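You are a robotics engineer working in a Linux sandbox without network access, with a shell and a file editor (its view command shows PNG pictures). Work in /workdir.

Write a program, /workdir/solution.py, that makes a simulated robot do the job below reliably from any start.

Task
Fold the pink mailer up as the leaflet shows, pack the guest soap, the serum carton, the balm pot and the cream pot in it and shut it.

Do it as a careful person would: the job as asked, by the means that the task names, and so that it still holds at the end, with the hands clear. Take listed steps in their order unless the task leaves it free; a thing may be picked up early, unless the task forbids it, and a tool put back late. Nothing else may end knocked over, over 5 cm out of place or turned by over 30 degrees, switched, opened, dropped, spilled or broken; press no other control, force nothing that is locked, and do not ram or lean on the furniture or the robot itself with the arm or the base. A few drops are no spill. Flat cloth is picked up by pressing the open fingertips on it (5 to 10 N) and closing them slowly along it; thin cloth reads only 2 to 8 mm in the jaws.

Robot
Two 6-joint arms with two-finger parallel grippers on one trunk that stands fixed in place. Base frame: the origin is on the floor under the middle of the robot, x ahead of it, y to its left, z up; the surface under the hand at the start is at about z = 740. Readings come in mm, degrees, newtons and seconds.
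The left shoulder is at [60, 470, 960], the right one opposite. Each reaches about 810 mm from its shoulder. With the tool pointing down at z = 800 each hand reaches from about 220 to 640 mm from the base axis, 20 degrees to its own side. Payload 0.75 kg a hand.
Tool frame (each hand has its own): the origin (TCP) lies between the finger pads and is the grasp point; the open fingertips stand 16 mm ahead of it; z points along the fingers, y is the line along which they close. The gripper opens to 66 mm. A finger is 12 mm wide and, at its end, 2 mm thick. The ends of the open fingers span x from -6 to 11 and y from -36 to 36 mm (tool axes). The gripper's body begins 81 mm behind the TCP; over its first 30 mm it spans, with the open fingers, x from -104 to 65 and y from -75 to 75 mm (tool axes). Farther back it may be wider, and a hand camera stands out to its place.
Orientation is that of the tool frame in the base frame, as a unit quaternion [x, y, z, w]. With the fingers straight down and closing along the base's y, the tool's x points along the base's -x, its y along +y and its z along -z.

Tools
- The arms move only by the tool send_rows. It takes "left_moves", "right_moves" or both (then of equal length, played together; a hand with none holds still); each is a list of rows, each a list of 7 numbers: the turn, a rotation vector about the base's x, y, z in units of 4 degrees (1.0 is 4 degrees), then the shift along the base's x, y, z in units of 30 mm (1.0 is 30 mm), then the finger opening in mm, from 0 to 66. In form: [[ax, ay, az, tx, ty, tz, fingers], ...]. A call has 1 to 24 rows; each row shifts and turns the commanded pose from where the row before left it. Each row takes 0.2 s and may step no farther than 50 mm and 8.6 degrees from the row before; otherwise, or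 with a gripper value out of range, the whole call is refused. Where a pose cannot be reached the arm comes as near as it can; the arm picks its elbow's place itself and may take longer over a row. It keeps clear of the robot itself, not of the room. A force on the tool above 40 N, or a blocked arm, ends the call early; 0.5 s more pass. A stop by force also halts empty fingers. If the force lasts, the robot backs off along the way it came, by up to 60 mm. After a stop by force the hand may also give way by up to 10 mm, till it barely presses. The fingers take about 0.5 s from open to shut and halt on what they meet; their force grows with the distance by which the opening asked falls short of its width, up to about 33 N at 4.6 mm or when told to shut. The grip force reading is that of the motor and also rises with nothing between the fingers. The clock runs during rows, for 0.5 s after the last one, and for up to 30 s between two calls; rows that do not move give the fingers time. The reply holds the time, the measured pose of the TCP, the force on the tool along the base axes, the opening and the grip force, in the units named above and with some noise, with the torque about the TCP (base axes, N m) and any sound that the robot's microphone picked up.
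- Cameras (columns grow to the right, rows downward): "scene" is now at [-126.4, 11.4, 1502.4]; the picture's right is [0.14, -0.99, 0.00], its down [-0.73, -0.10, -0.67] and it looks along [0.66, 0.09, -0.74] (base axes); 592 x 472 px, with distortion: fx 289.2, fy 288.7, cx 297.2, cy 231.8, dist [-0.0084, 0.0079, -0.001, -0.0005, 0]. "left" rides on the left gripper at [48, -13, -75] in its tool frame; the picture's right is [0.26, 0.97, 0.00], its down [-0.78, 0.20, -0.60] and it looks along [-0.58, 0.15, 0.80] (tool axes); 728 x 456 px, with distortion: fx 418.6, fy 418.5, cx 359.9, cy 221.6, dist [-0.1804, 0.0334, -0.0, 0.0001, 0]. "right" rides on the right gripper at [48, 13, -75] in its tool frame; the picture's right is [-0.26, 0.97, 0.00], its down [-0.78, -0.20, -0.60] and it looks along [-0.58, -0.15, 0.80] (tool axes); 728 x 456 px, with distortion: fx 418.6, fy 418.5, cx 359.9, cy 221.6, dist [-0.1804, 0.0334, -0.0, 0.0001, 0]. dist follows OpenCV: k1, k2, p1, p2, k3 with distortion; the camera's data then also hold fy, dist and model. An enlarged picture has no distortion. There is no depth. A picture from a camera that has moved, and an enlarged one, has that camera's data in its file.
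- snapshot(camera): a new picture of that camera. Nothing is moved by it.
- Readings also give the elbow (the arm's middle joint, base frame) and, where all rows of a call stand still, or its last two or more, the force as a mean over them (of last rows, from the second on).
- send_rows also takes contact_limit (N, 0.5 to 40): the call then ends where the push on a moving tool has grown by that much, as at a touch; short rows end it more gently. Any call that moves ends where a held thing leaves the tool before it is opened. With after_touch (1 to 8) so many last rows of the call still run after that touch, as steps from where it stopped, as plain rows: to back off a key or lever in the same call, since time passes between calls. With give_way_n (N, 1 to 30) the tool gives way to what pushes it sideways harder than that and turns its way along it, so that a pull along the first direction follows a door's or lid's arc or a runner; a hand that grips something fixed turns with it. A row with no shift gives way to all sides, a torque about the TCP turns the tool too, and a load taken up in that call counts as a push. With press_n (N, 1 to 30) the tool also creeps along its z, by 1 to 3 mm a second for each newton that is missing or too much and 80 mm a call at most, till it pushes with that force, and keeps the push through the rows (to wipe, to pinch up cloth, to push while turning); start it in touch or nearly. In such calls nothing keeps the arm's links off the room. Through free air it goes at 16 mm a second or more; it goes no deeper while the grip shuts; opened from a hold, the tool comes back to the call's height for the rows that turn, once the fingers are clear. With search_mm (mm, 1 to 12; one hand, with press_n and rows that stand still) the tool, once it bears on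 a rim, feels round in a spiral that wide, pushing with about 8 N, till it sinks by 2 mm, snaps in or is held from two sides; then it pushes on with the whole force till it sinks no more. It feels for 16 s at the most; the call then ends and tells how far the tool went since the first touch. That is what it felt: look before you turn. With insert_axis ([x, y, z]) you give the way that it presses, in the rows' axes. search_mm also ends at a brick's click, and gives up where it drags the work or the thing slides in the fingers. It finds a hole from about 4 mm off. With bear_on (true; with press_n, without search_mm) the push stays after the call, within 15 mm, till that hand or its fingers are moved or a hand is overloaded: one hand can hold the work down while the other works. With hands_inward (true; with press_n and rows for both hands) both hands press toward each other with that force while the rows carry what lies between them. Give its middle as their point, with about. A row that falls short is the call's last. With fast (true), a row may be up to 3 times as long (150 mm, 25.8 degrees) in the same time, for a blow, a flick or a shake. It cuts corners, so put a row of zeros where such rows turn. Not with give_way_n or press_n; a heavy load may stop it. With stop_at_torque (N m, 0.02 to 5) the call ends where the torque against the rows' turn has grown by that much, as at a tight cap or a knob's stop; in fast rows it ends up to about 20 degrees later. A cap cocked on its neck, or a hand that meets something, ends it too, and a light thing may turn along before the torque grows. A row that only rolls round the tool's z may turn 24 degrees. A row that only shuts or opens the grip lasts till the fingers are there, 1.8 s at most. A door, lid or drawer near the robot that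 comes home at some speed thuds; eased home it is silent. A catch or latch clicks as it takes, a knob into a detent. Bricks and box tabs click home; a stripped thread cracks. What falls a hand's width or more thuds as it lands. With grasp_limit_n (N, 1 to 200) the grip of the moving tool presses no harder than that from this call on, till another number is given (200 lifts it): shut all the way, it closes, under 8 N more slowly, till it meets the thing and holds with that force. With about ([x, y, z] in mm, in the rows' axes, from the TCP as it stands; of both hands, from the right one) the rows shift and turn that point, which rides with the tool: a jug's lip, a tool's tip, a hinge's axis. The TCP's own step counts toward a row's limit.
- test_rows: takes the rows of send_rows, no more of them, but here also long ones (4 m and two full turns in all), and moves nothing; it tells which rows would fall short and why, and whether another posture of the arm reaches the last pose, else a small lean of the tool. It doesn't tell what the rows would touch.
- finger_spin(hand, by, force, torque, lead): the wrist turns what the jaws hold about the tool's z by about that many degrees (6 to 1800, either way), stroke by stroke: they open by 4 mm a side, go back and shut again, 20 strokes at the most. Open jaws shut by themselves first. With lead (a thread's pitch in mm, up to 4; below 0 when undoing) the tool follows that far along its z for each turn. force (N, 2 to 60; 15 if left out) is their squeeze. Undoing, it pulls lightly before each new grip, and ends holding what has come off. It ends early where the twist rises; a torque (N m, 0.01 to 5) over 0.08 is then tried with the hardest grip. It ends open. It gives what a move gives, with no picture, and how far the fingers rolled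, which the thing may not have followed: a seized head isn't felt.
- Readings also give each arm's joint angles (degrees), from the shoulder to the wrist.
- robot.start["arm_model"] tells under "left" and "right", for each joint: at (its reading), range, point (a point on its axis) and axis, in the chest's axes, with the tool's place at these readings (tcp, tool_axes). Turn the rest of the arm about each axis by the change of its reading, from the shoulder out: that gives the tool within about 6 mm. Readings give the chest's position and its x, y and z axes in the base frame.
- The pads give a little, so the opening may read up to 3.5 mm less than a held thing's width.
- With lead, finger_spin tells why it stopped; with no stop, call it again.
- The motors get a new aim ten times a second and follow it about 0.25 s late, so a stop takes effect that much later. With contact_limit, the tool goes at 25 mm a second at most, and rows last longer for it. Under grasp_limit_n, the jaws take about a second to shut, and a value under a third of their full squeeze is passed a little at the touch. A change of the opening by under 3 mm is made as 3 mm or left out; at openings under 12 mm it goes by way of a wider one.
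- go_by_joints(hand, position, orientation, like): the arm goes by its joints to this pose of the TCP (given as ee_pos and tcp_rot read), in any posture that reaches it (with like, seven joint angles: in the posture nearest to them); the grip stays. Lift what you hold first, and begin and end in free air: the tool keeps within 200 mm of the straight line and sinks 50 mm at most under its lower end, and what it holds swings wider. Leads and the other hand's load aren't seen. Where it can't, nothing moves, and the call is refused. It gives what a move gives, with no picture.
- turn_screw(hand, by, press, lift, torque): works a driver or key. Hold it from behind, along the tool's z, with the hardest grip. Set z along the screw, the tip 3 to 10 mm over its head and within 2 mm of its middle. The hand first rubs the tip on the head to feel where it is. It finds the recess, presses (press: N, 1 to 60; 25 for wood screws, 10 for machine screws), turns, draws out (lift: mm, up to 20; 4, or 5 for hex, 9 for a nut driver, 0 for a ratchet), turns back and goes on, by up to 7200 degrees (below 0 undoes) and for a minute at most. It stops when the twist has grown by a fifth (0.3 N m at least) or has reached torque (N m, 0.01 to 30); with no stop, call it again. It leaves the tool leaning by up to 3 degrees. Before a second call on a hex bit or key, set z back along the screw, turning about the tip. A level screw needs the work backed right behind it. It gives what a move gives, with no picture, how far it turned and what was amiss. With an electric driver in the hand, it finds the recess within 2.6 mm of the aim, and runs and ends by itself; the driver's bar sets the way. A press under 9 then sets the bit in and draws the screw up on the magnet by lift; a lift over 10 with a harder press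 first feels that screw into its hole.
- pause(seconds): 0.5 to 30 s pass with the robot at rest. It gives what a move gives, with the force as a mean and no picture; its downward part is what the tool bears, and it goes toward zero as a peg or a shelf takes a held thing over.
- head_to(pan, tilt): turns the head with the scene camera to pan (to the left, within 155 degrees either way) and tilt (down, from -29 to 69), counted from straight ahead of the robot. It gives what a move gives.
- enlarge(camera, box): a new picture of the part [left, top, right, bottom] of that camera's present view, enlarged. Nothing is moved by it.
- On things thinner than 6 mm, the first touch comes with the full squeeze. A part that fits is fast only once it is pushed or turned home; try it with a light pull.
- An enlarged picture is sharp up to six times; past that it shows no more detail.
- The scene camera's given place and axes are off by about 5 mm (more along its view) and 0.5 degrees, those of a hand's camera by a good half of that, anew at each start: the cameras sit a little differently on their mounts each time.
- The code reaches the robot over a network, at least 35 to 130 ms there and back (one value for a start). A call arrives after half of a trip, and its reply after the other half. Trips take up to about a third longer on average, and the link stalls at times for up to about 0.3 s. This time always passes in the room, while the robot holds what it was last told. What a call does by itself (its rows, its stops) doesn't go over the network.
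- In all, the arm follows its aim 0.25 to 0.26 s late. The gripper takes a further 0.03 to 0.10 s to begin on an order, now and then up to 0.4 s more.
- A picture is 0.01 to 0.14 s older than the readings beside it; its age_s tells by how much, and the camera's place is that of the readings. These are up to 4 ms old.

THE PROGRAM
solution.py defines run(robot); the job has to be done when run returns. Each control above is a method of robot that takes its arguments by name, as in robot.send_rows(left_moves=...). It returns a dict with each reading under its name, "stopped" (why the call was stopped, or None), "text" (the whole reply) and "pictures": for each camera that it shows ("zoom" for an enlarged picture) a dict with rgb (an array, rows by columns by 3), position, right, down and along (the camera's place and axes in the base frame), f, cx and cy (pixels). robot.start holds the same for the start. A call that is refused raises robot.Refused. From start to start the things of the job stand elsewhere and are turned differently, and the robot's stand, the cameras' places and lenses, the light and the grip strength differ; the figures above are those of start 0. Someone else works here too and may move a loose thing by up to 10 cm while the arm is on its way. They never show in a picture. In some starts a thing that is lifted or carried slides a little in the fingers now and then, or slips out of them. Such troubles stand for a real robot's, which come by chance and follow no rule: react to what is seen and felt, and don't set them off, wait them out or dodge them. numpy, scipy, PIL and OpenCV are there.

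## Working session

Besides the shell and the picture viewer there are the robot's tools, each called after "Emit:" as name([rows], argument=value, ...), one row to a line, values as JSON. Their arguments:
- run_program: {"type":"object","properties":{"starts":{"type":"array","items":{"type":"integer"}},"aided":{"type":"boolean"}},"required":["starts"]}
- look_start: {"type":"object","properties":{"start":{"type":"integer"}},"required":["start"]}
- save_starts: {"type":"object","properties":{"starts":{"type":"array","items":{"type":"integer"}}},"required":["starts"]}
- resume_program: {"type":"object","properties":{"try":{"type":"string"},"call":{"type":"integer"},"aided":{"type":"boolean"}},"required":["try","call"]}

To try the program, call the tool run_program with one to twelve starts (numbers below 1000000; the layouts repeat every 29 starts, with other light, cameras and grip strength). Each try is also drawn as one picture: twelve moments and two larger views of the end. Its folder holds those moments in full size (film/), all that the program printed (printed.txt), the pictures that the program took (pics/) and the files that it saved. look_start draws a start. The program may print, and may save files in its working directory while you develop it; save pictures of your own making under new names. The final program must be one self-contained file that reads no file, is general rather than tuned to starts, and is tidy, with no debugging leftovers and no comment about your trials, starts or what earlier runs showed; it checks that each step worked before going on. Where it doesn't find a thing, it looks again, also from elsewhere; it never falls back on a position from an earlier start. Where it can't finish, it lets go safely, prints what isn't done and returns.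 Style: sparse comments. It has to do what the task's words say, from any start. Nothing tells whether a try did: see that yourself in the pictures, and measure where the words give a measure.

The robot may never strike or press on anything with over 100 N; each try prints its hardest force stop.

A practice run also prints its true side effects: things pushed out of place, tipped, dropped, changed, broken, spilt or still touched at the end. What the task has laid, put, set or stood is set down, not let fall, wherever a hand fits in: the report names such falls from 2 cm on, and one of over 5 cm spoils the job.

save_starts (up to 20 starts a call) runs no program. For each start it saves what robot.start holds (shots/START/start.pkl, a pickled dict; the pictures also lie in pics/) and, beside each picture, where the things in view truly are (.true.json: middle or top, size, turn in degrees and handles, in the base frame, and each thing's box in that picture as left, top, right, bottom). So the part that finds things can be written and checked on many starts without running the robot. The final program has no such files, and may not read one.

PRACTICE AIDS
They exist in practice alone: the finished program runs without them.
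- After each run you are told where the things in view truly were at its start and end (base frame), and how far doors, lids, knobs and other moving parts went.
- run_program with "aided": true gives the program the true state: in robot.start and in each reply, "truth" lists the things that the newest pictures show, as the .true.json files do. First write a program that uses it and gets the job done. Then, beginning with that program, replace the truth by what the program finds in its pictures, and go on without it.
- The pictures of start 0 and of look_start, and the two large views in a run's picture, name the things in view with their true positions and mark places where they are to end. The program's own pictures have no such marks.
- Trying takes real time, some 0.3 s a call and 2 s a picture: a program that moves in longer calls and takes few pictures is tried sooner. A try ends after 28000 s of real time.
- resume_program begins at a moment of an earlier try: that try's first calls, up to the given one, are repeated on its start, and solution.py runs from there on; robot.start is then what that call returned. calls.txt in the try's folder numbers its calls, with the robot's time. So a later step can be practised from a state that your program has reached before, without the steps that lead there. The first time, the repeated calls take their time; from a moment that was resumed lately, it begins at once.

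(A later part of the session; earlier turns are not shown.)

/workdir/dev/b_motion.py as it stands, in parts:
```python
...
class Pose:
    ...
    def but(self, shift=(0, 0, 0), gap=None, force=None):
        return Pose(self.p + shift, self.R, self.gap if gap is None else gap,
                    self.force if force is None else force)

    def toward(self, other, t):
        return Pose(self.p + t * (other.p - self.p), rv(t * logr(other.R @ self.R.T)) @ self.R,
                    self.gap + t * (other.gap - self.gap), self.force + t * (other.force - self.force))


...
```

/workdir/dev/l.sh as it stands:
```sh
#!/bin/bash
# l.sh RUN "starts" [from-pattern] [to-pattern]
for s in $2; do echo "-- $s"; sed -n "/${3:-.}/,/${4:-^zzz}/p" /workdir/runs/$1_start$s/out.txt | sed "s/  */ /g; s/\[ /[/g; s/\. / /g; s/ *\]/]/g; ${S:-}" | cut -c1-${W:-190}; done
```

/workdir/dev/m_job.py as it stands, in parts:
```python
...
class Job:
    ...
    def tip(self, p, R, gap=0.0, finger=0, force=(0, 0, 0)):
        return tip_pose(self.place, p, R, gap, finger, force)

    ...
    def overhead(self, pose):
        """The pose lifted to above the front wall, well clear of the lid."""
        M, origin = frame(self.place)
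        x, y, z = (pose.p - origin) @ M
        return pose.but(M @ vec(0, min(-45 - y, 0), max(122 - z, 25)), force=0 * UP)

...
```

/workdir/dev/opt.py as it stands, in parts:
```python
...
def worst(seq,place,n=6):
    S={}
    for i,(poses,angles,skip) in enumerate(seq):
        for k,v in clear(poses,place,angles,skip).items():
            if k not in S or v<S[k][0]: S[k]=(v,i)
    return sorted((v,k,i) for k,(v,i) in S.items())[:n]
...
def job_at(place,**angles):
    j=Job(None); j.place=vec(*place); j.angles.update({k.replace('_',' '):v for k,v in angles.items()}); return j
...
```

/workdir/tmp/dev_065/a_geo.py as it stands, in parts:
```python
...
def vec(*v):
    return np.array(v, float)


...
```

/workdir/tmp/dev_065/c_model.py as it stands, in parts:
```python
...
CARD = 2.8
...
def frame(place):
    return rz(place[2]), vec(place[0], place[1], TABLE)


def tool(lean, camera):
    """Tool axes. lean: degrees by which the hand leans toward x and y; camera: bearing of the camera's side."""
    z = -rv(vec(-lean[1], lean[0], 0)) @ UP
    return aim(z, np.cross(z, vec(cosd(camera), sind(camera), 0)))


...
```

Emit:
run_program(starts=[0,1,5,10,20,26], aided=true)

```text
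start 0: the program ran to its end; ended at 549 s after 289 calls; force stops 0; side effects: gift box left side is still touched; gift box left inner is still touched; picture: runs/068_start0/film.png
truly, at the start (base frame, mm): pink mailer middle [331.0, -65.0, 741.0], turned -112.0 degrees; guest soap middle [237.0, 336.0, 758.0], turned -89.0 degrees; pink mailer inside top [334.0, -66.0, 743.0], turned -112.0 degrees; serum carton middle [330.0, 244.0, 759.0], turned -98.0 degrees; balm pot middle [234.0, 243.0, 757.0], turned -83.0 degrees; cream pot middle [333.0, 334.0, 759.0], turned -105.0 degrees; sample board middle [282.0, 289.0, 744.0], turned -93.0 degrees; pink mailer front wall middle [251.0, -33.0, 741.0], turned to 0.0 degrees (shut 90.0, open 0.0); mailer leaflet middle [586.0, 305.0, 873.0], turned -83.0 degrees; pink mailer left front ear middle [295.0, 73.0, 741.0], turned to -0.0 degrees (shut 90.0, open 0.0); pink mailer left outer wall middle [376.0, 49.0, 741.0], turned to -0.0 degrees (shut 90.0, open 0.0); pink mailer right front ear middle [210.0, -141.0, 741.0], turned to -0.0 degrees (shut 90.0, open 0.0); pink mailer left wall top middle [388.0, 79.0, 741.0], turned to 0.0 degrees (shut 90.0, open 0.0); pink mailer back wall middle [410.0, -97.0, 741.0], turned to -0.0 degrees (shut 90.0, open 0.0); pink mailer right outer wall middle [285.0, -179.0, 741.0], turned to -0.0 degrees (shut 90.0, open 0.0); pink mailer left back ear middle [451.0, 11.0, 741.0], turned to 0.0 degrees (shut 90.0, open 0.0)
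truly, at the end (base frame, mm): pink mailer middle [345.0, 18.0, 863.0], turned -66.0 degrees; guest soap middle [237.0, 336.0, 758.0], turned -89.0 degrees; pink mailer inside top [348.0, 20.0, 863.0], turned -66.0 degrees; serum carton middle [330.0, 244.0, 759.0], turned -98.0 degrees; balm pot middle [234.0, 243.0, 757.0], turned -83.0 degrees; cream pot middle [333.0, 334.0, 759.0], turned -105.0 degrees; pink mailer left outer wall middle [317.0, 111.0, 873.0], turned to 90.4 degrees (shut 90.0, open 0.0); pink mailer left inner wall middle [321.0, 107.0, 877.0], turned to 119.0 degrees (shut 90.0, open 0.0); pink mailer left front ear middle [289.0, 98.0, 890.0], turned to 89.9 degrees (shut 90.0, open 0.0); pink mailer left wall top middle [329.0, 118.0, 900.0], turned to 60.6 degrees (shut 90.0, open 0.0); pink mailer left back ear middle [350.0, 119.0, 859.0], turned to 89.9 degrees (shut 90.0, open 0.0); pink mailer front wall middle [303.0, 9.0, 915.0], turned to 81.7 degrees (shut 90.0, open 0.0); pink mailer back wall middle [406.0, 45.0, 862.0], turned to 81.7 degrees (shut 90.0, open 0.0); pink mailer left lid wing middle [402.0, 168.0, 914.0], turned to 0.0 degrees (shut 90.0, open 0.0); pink mailer lid middle [443.0, 75.0, 931.0], turned to 1.3 degrees (shut 90.0, open 0.0); pink mailer right front ear middle [362.0, -67.0, 922.0], turned to 81.3 degrees (shut 90.0, open 0.0)
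truly, parts that move: pink mailer front wall turns from 90 (shut) to 0 (open) degrees: 0 at the start, 0 to 158.9 on the way, 81.7 at the end; pink mailer left front ear turns from 90 (shut) to 0 (open) degrees: -0 at the start, -71.1 to 172 on the way, 89.9 at the end; pink mailer left outer wall turns from 90 (shut) to 0 (open) degrees: -0 at the start, -0 to 90.5 on the way, 90.4 at the end; pink mailer right front ear turns from 90 (shut) to 0 (open) degrees: -0 at the start, -71.1 to 158 on the way, 81.3 at the end; pink mailer left wall top turns from 90 (shut) to 0 (open) degrees: 0 at the start, 0 to 68.2 on the way, 60.6 at the end; pink mailer back wall turns from 90 (shut) to 0 (open) degrees: -0 at the start, -0 to 149.8 on the way, 81.7 at the end; pink mailer right outer wall turns from 90 (shut) to 0 (open) degrees: -0 at the start, -0.7 to 0.3 on the way, -0.7 at the end; pink mailer left back ear turns from 90 (shut) to 0 (open) degrees: 0 at the start, -29.5 to 161 on the way, 89.9 at the end

start 1: the program ran to its end; ended at 503 s after 260 calls; force stops 0; side effects: gift box is still touched; picture: runs/068_start1/film.png
truly, at the start (base frame, mm): pink mailer middle [284.0, -92.0, 741.0], turned -72.0 degrees; guest soap middle [330.0, 366.0, 758.0], turned -91.0 degrees; pink mailer inside top [288.0, -91.0, 743.0], turned -72.0 degrees; serum carton middle [420.0, 271.0, 759.0], turned -100.0 degrees; balm pot middle [324.0, 273.0, 757.0], turned -85.0 degrees; cream pot middle [426.0, 361.0, 759.0], turned -107.0 degrees; pink mailer left outer wall middle [246.0, 24.0, 741.0], turned to -0.0 degrees (shut 90.0, open 0.0); pink mailer left back ear middle [328.0, 43.0, 741.0], turned to 0.0 degrees (shut 90.0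, open 0.0); pink mailer left wall top middle [236.0, 55.0, 741.0], turned to 0.0 degrees (shut 90.0, open 0.0); pink mailer left inner wall middle [226.0, 85.0, 741.0], turned to 0.0 degrees (shut 90.0, open 0.0); pink mailer back wall middle [365.0, -65.0, 741.0], turned to -0.0 degrees (shut 90.0, open 0.0); pink mailer left lid wing middle [414.0, 59.0, 741.0], turned to 0.0 degrees (shut 90.0, open 0.0); pink mailer front wall middle [203.0, -118.0, 741.0], turned to 0.0 degrees (shut 90.0, open 0.0); pink mailer lid middle [445.0, -39.0, 741.0], turned to -0.0 degrees (shut 90.0, open 0.0); pink mailer right back ear middle [399.0, -175.0, 741.0], turned to 0.0 degrees (shut 90.0, open 0.0); pink mailer right outer wall middle [322.0, -208.0, 741.0], turned to -0.0 degrees (shut 90.0, open 0.0)
truly, at the end (base frame, mm): pink mailer middle [363.0, -135.0, 741.0], turned -90.0 degrees; guest soap middle [330.0, 366.0, 758.0], turned -91.0 degrees; pink mailer inside top [367.0, -135.0, 743.0], turned -90.0 degrees; balm pot middle [324.0, 273.0, 757.0], turned -85.0 degrees; pink mailer left front ear middle [330.0, -44.0, 770.0], turned to 87.2 degrees (shut 90.0, open 0.0); pink mailer front wall middle [305.0, -135.0, 770.0], turned to 87.9 degrees (shut 90.0, open 0.0); pink mailer left back ear middle [398.0, -41.0, 772.0], turned to 80.7 degrees (shut 90.0, open 0.0); pink mailer back wall middle [423.0, -135.0, 770.0], turned to 82.7 degrees (shut 90.0, open 0.0); pink mailer left outer wall middle [363.0, -13.0, 741.0], turned to 0.0 degrees (shut 90.0, open 0.0); pink mailer right lid wing middle [432.0, -239.0, 855.0], turned to 1.5 degrees (shut 90.0, open 0.0); pink mailer left wall top middle [363.0, 19.0, 742.0], turned to 0.4 degrees (shut 90.0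, open 0.0); pink mailer lid middle [432.0, -135.0, 854.0], turned to 1.4 degrees (shut 90.0, open 0.0); pink mailer right front ear middle [330.0, -228.0, 770.0], turned to 83.7 degrees (shut 90.0, open 0.0); pink mailer right back ear middle [398.0, -230.0, 772.0], turned to 78.8 degrees (shut 90.0, open 0.0); pink mailer left lid wing middle [432.0, -32.0, 855.0], turned to -0.0 degrees (shut 90.0, open 0.0); pink mailer left inner wall middle [363.0, 51.0, 742.0], turned to 0.0 degrees (shut 90.0, open 0.0)
truly, parts that move: pink mailer left outer wall turns from 90 (shut) to 0 (open) degrees: -0 at the start, -0 to 0.1 on the way, 0 at the end; pink mailer left back ear turns from 90 (shut) to 0 (open) degrees: 0 at the start, -28.4 to 157.5 on the way, 80.7 at the end; pink mailer left wall top turns from 90 (shut) to 0 (open) degrees: 0 at the start, 0 to 0.4 on the way, 0.4 at the end; pink mailer left inner wall turns from 90 (shut) to 0 (open) degrees: 0 at the start, 0 to 0 on the way, 0 at the end; pink mailer back wall turns from 90 (shut) to 0 (open) degrees: -0 at the start, -0 to 149.7 on the way, 82.7 at the end; pink mailer left lid wing turns from 90 (shut) to 0 (open) degrees: 0 at the start, 0 to 0 on the way, -0 at the end; pink mailer front wall turns from 90 (shut) to 0 (open) degrees: 0 at the start, 0 to 159.2 on the way, 87.9 at the end; pink mailer lid turns from 90 (shut) to 0 (open) degrees: -0 at the start, -0.4 to 13.4 on the way, 1.4 at the end

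start 5: the program ran to its end; ended at 266 s after 146 calls; force stops 0; side effects: gift box right side is still touched; gift box left side is still touched; picture: runs/068_start5/film.png
truly, at the start (base frame, mm): pink mailer middle [420.0, -138.0, 741.0], turned -128.0 degrees; guest soap middle [429.0, 227.0, 758.0], turned 4.0 degrees; pink mailer inside top [423.0, -140.0, 743.0], turned -128.0 degrees; serum carton middle [516.0, 325.0, 759.0], turned -5.0 degrees; balm pot middle [522.0, 229.0, 757.0], turned 10.0 degrees; cream pot middle [426.0, 323.0, 759.0], turned -12.0 degrees; pink mailer front wall middle [353.0, -86.0, 741.0], turned to 0.0 degrees (shut 90.0, open 0.0); pink mailer back wall middle [488.0, -190.0, 741.0], turned to -0.0 degrees (shut 90.0, open 0.0); pink mailer left front ear middle [424.0, 4.0, 741.0], turned to -0.0 degrees (shut 90.0, open 0.0); pink mailer left outer wall middle [495.0, -41.0, 741.0], turned to -0.0 degrees (shut 90.0, open 0.0); pink mailer right front ear middle [283.0, -178.0, 741.0], turned to -0.0 degrees (shut 90.0, open 0.0); pink mailer right outer wall middle [345.0, -235.0, 741.0], turned to -0.0 degrees (shut 90.0, open 0.0); pink mailer left wall top middle [515.0, -15.0, 741.0], turned to 0.0 degrees (shut 90.0, open 0.0); pink mailer left back ear middle [557.0, -98.0, 741.0], turned to 0.0 degrees (shut 90.0, open 0.0); pink mailer right wall top middle [326.0, -261.0, 741.0], turned to 0.0 degrees (shut 90.0, open 0.0); pink mailer right back ear middle [417.0, -280.0, 741.0], turned to 0.0 degrees (shut 90.0, open 0.0)
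truly, at the end (base frame, mm): pink mailer middle [377.0, -103.0, 741.0], turned -125.0 degrees; guest soap middle [429.0, 227.0, 758.0], turned 4.0 degrees; pink mailer inside top [380.0, -105.0, 743.0], turned -125.0 degrees; serum carton middle [516.0, 325.0, 759.0], turned -5.0 degrees; balm pot middle [522.0, 229.0, 757.0], turned 10.0 degrees; cream pot middle [426.0, 323.0, 759.0], turned -12.0 degrees; pink mailer left outer wall middle [447.0, -3.0, 741.0], turned to -0.0 degrees (shut 90.0, open 0.0); pink mailer right wall top middle [288.0, -230.0, 741.0], turned to 0.4 degrees (shut 90.0, open 0.0); pink mailer left wall top middle [466.0, 24.0, 741.0], turned to 0.4 degrees (shut 90.0, open 0.0); pink mailer right outer wall middle [306.0, -203.0, 741.0], turned to -0.0 degrees (shut 90.0, open 0.0); pink mailer right inner wall middle [270.0, -256.0, 742.0], turned to 0.0 degrees (shut 90.0, open 0.0); pink mailer left inner wall middle [484.0, 50.0, 742.0], turned to -0.0 degrees (shut 90.0, open 0.0); pink mailer right front ear middle [255.0, -152.0, 768.0], turned to -34.0 degrees (shut 90.0, open 0.0); pink mailer left front ear middle [382.0, 29.0, 768.0], turned to -34.1 degrees (shut 90.0, open 0.0); pink mailer left back ear middle [496.0, -47.0, 768.0], turned to -12.7 degrees (shut 90.0, open 0.0); pink mailer right back ear middle [365.0, -234.0, 768.0], turned to -12.7 degrees (shut 90.0, open 0.0)
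truly, parts that move: pink mailer front wall turns from 90 (shut) to 0 (open) degrees: 0 at the start, 0 to 159.3 on the way, 86.9 at the end; pink mailer back wall turns from 90 (shut) to 0 (open) degrees: -0 at the start, -0 to 149.9 on the way, 82.4 at the end; pink mailer left front ear turns from 90 (shut) to 0 (open) degrees: -0 at the start, -72 to -0 on the way, -34.1 at the end; pink mailer left outer wall turns from 90 (shut) to 0 (open) degrees: -0 at the start, -0 to 0.2 on the way, -0 at the end; pink mailer right front ear turns from 90 (shut) to 0 (open) degrees: -0 at the start, -72 to -0 on the way, -34 at the end; pink mailer right outer wall turns from 90 (shut) to 0 (open) degrees: -0 at the start, -0 to 0.3 on the way, -0 at the end; pink mailer left wall top turns from 90 (shut) to 0 (open) degrees: 0 at the start, 0 to 0.4 on the way, 0.4 at the end; pink mailer left back ear turns from 90 (shut) to 0 (open) degrees: 0 at the start, -29.2 to 0 on the way, -12.7 at the end

start 10: the program ran to its end; ended at 569 s after 294 calls; force stops 0; side effects: gift box left side is still touched; gift box left inner is still touched; picture: runs/068_start10/film.png
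truly, at the start (base frame, mm): pink mailer middle [440.0, -250.0, 741.0], turned -117.0 degrees; guest soap middle [552.0, 170.0, 758.0], turned 97.0 degrees; pink mailer inside top [443.0, -251.0, 743.0], turned -117.0 degrees; serum carton middle [450.0, 252.0, 759.0], turned 88.0 degrees; balm pot middle [545.0, 263.0, 757.0], turned 103.0 degrees; cream pot middle [456.0, 162.0, 759.0], turned 81.0 degrees; pink mailer front wall middle [364.0, -212.0, 741.0], turned to 0.0 degrees (shut 90.0, open 0.0); sample board middle [502.0, 212.0, 744.0], turned 93.0 degrees; pink mailer left front ear middle [416.0, -109.0, 741.0], turned to -0.0 degrees (shut 90.0, open 0.0); pink mailer left outer wall middle [495.0, -140.0, 741.0], turned to -0.0 degrees (shut 90.0, open 0.0); pink mailer back wall middle [516.0, -288.0, 741.0], turned to -0.0 degrees (shut 90.0, open 0.0); pink mailer left wall top middle [509.0, -111.0, 741.0], turned to 0.0 degrees (shut 90.0, open 0.0); pink mailer right front ear middle [313.0, -315.0, 741.0], turned to -0.0 degrees (shut 90.0, open 0.0); pink mailer right outer wall middle [385.0, -359.0, 741.0], turned to -0.0 degrees (shut 90.0, open 0.0); pink mailer left back ear middle [566.0, -185.0, 741.0], turned to 0.0 degrees (shut 90.0, open 0.0); pink mailer left inner wall middle [523.0, -83.0, 741.0], turned to 0.0 degrees (shut 90.0, open 0.0)
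truly, at the end (base frame, mm): pink mailer middle [341.0, 19.0, 863.0], turned -64.0 degrees; pink mailer inside top [345.0, 21.0, 863.0], turned -64.0 degrees; serum carton middle [450.0, 252.0, 759.0], turned 88.0 degrees; pink mailer left outer wall middle [312.0, 112.0, 872.0], turned to 90.4 degrees (shut 90.0, open 0.0); pink mailer left inner wall middle [316.0, 108.0, 876.0], turned to 119.9 degrees (shut 90.0, open 0.0); pink mailer left front ear middle [284.0, 99.0, 891.0], turned to 89.9 degrees (shut 90.0, open 0.0); pink mailer left back ear middle [344.0, 121.0, 857.0], turned to 90.0 degrees (shut 90.0, open 0.0); pink mailer front wall middle [302.0, 11.0, 917.0], turned to 81.5 degrees (shut 90.0, open 0.0); pink mailer back wall middle [402.0, 48.0, 859.0], turned to 81.6 degrees (shut 90.0, open 0.0); pink mailer left lid wing middle [399.0, 173.0, 906.0], turned to -0.0 degrees (shut 90.0, open 0.0); pink mailer lid middle [443.0, 81.0, 924.0], turned to -0.4 degrees (shut 90.0, open 0.0); pink mailer right front ear middle [363.0, -64.0, 924.0], turned to 80.5 degrees (shut 90.0, open 0.0); pink mailer right back ear middle [423.0, -42.0, 889.0], turned to 79.7 degrees (shut 90.0, open 0.0); pink mailer right inner wall middle [421.0, -146.0, 897.0], turned to -0.0 degrees (shut 90.0, open 0.0); pink mailer right wall top middle [408.0, -118.0, 891.0], turned to 0.5 degrees (shut 90.0, open 0.0); pink mailer right outer wall middle [394.0, -89.0, 885.0], turned to -0.1 degrees (shut 90.0, open 0.0)
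truly, parts that move: pink mailer front wall turns from 90 (shut) to 0 (open) degrees: 0 at the start, 0 to 158.4 on the way, 81.5 at the end; pink mailer left front ear turns from 90 (shut) to 0 (open) degrees: -0 at the start, -69.3 to 172 on the way, 89.9 at the end; pink mailer left outer wall turns from 90 (shut) to 0 (open) degrees: -0 at the start, -0.1 to 90.5 on the way, 90.4 at the end; pink mailer back wall turns from 90 (shut) to 0 (open) degrees: -0 at the start, -0 to 149.6 on the way, 81.6 at the end; pink mailer left wall top turns from 90 (shut) to 0 (open) degrees: 0 at the start, 0 to 61.1 on the way, 59.6 at the end; pink mailer right front ear turns from 90 (shut) to 0 (open) degrees: -0 at the start, -69.3 to 156.2 on the way, 80.5 at the end; pink mailer right outer wall turns from 90 (shut) to 0 (open) degrees: -0 at the start, -0.1 to 0.1 on the way, -0.1 at the end; pink mailer left back ear turns from 90 (shut) to 0 (open) degrees: 0 at the start, -27.9 to 156.4 on the way, 90 at the end

start 20: the program ran to its end; ended at 527 s after 266 calls; force stops 0; side effects: gift box left side is still touched; gift box left inner is still touched; picture: runs/068_start20/film.png
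truly, at the start (base frame, mm): pink mailer middle [411.0, -124.0, 741.0], turned -116.0 degrees; guest soap middle [392.0, 300.0, 758.0], turned -98.0 degrees; pink mailer inside top [414.0, -126.0, 743.0], turned -116.0 degrees; serum carton middle [469.0, 194.0, 759.0], turned -107.0 degrees; balm pot middle [374.0, 209.0, 757.0], turned -92.0 degrees; cream pot middle [486.0, 283.0, 759.0], turned -114.0 degrees; pink mailer front wall middle [334.0, -88.0, 741.0], turned to 0.0 degrees (shut 90.0, open 0.0); pink mailer left front ear middle [384.0, 15.0, 741.0], turned to -0.0 degrees (shut 90.0, open 0.0); sample board middle [429.0, 246.0, 744.0], turned -102.0 degrees; pink mailer left outer wall middle [464.0, -14.0, 741.0], turned to -0.0 degrees (shut 90.0, open 0.0); pink mailer left wall top middle [478.0, 15.0, 741.0], turned to 0.0 degrees (shut 90.0, open 0.0); pink mailer right front ear middle [285.0, -192.0, 741.0], turned to -0.0 degrees (shut 90.0, open 0.0); pink mailer left inner wall middle [491.0, 44.0, 741.0], turned to 0.0 degrees (shut 90.0, open 0.0); pink mailer back wall middle [488.0, -161.0, 741.0], turned to -0.0 degrees (shut 90.0, open 0.0); pink mailer right outer wall middle [358.0, -235.0, 741.0], turned to -0.0 degrees (shut 90.0, open 0.0); pink mailer left back ear middle [536.0, -57.0, 741.0], turned to 0.0 degrees (shut 90.0, open 0.0)
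truly, at the end (base frame, mm): pink mailer middle [352.0, 25.0, 851.0], turned -65.0 degrees; guest soap middle [392.0, 300.0, 758.0], turned -98.0 degrees; pink mailer inside top [356.0, 27.0, 852.0], turned -65.0 degrees; serum carton middle [469.0, 194.0, 759.0], turned -107.0 degrees; balm pot middle [374.0, 209.0, 757.0], turned -92.0 degrees; pink mailer left inner wall middle [317.0, 109.0, 869.0], turned to 118.7 degrees (shut 90.0, open 0.0); pink mailer left outer wall middle [314.0, 114.0, 865.0], turned to 90.4 degrees (shut 90.0, open 0.0); pink mailer left front ear middle [283.0, 97.0, 871.0], turned to 89.9 degrees (shut 90.0, open 0.0); pink mailer left back ear middle [348.0, 126.0, 863.0], turned to 89.9 degrees (shut 90.0, open 0.0); pink mailer front wall middle [298.0, 6.0, 887.0], turned to 82.4 degrees (shut 90.0, open 0.0); pink mailer back wall middle [408.0, 55.0, 872.0], turned to 81.9 degrees (shut 90.0, open 0.0); pink mailer left lid wing middle [379.0, 169.0, 936.0], turned to -0.0 degrees (shut 90.0, open 0.0); pink mailer lid middle [423.0, 76.0, 952.0], turned to -0.3 degrees (shut 90.0, open 0.0); pink mailer right front ear middle [360.0, -67.0, 901.0], turned to 81.5 degrees (shut 90.0, open 0.0); pink mailer right back ear middle [426.0, -39.0, 893.0], turned to 79.0 degrees (shut 90.0, open 0.0); pink mailer right inner wall middle [430.0, -142.0, 882.0], turned to -0.0 degrees (shut 90.0, open 0.0)
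truly, parts that move: pink mailer front wall turns from 90 (shut) to 0 (open) degrees: 0 at the start, 0 to 159 on the way, 82.4 at the end; pink mailer left front ear turns from 90 (shut) to 0 (open) degrees: -0 at the start, -70.9 to 172 on the way, 89.9 at the end; pink mailer left outer wall turns from 90 (shut) to 0 (open) degrees: -0 at the start, -0.1 to 90.5 on the way, 90.4 at the end; pink mailer left wall top turns from 90 (shut) to 0 (open) degrees: 0 at the start, 0 to 69.2 on the way, 60.9 at the end; pink mailer right front ear turns from 90 (shut) to 0 (open) degrees: -0 at the start, -70.9 to 159.5 on the way, 81.5 at the end; pink mailer left inner wall turns from 90 (shut) to 0 (open) degrees: 0 at the start, 0 to 119.4 on the way, 118.7 at the end; pink mailer back wall turns from 90 (shut) to 0 (open) degrees: -0 at the start, -0 to 150.4 on the way, 81.9 at the end; pink mailer right outer wall turns from 90 (shut) to 0 (open) degrees: -0 at the start, -0.1 to 0.3 on the way, -0 at the end

start 26: the program ran to its end; ended at 290 s after 164 calls; force stops 0; side effects: gift box left side is still touched; picture: runs/068_start26/film.png
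truly, at the start (base frame, mm): pink mailer middle [401.0, -234.0, 741.0], turned -93.0 degrees; guest soap middle [536.0, 275.0, 758.0], turned 180.0 degrees; pink mailer inside top [405.0, -234.0, 743.0], turned -93.0 degrees; serum carton middle [442.0, 183.0, 759.0], turned 171.0 degrees; balm pot middle [443.0, 279.0, 757.0], turned -174.0 degrees; cream pot middle [532.0, 179.0, 759.0], turned 164.0 degrees; sample board middle [487.0, 230.0, 744.0], turned 176.0 degrees; pink mailer left front ear middle [324.0, -114.0, 741.0], turned to -0.0 degrees (shut 90.0, open 0.0); pink mailer front wall middle [316.0, -229.0, 741.0], turned to 0.0 degrees (shut 90.0, open 0.0); pink mailer left outer wall middle [409.0, -111.0, 741.0], turned to -0.0 degrees (shut 90.0, open 0.0); pink mailer left wall top middle [411.0, -79.0, 741.0], turned to 0.0 degrees (shut 90.0, open 0.0); pink mailer left inner wall middle [412.0, -47.0, 741.0], turned to 0.0 degrees (shut 90.0, open 0.0); pink mailer left back ear middle [492.0, -124.0, 741.0], turned to 0.0 degrees (shut 90.0, open 0.0); pink mailer back wall middle [487.0, -239.0, 741.0], turned to -0.0 degrees (shut 90.0, open 0.0); pink mailer right front ear middle [311.0, -343.0, 741.0], turned to -0.0 degrees (shut 90.0, open 0.0); pink mailer right outer wall middle [394.0, -356.0, 741.0], turned to -0.0 degrees (shut 90.0, open 0.0)
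truly, at the end (base frame, mm): pink mailer middle [375.0, -108.0, 741.0], turned -123.0 degrees; guest soap middle [536.0, 275.0, 758.0], turned 180.0 degrees; pink mailer inside top [379.0, -110.0, 743.0], turned -123.0 degrees; serum carton middle [442.0, 183.0, 759.0], turned 171.0 degrees; balm pot middle [443.0, 279.0, 757.0], turned -174.0 degrees; cream pot middle [532.0, 179.0, 759.0], turned 164.0 degrees; pink mailer left outer wall middle [442.0, -6.0, 741.0], turned to -0.0 degrees (shut 90.0, open 0.0); pink mailer right wall top middle [290.0, -238.0, 742.0], turned to 0.3 degrees (shut 90.0, open 0.0); pink mailer left wall top middle [460.0, 21.0, 742.0], turned to 0.5 degrees (shut 90.0, open 0.0); pink mailer right outer wall middle [308.0, -210.0, 742.0], turned to 0.0 degrees (shut 90.0, open 0.0); pink mailer right inner wall middle [273.0, -264.0, 742.0], turned to 0.0 degrees (shut 90.0, open 0.0); pink mailer left inner wall middle [478.0, 48.0, 742.0], turned to 0.0 degrees (shut 90.0, open 0.0); pink mailer right front ear middle [255.0, -161.0, 769.0], turned to -33.7 degrees (shut 90.0, open 0.0); pink mailer left front ear middle [376.0, 24.0, 768.0], turned to -33.8 degrees (shut 90.0, open 0.0); pink mailer left back ear middle [493.0, -48.0, 768.0], turned to -11.1 degrees (shut 90.0, open 0.0); pink mailer right back ear middle [367.0, -239.0, 768.0], turned to -11.1 degrees (shut 90.0, open 0.0)
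truly, parts that move: pink mailer left front ear turns from 90 (shut) to 0 (open) degrees: -0 at the start, -71.7 to -0 on the way, -33.8 at the end; pink mailer front wall turns from 90 (shut) to 0 (open) degrees: 0 at the start, 0 to 159.2 on the way, 87.3 at the end; pink mailer left outer wall turns from 90 (shut) to 0 (open) degrees: -0 at the start, -0.1 to 0.1 on the way, -0 at the end; pink mailer left wall top turns from 90 (shut) to 0 (open) degrees: 0 at the start, 0 to 0.5 on the way, 0.5 at the end; pink mailer left inner wall turns from 90 (shut) to 0 (open) degrees: 0 at the start, 0 to 0 on the way, 0 at the end; pink mailer left back ear turns from 90 (shut) to 0 (open) degrees: 0 at the start, -27.7 to 0 on the way, -11.1 at the end; pink mailer back wall turns from 90 (shut) to 0 (open) degrees: -0 at the start, -0 to 149.3 on the way, 81.7 at the end; pink mailer right front ear turns from 90 (shut) to 0 (open) degrees: -0 at the start, -71.7 to 0.1 on the way, -33.7 at the end
```

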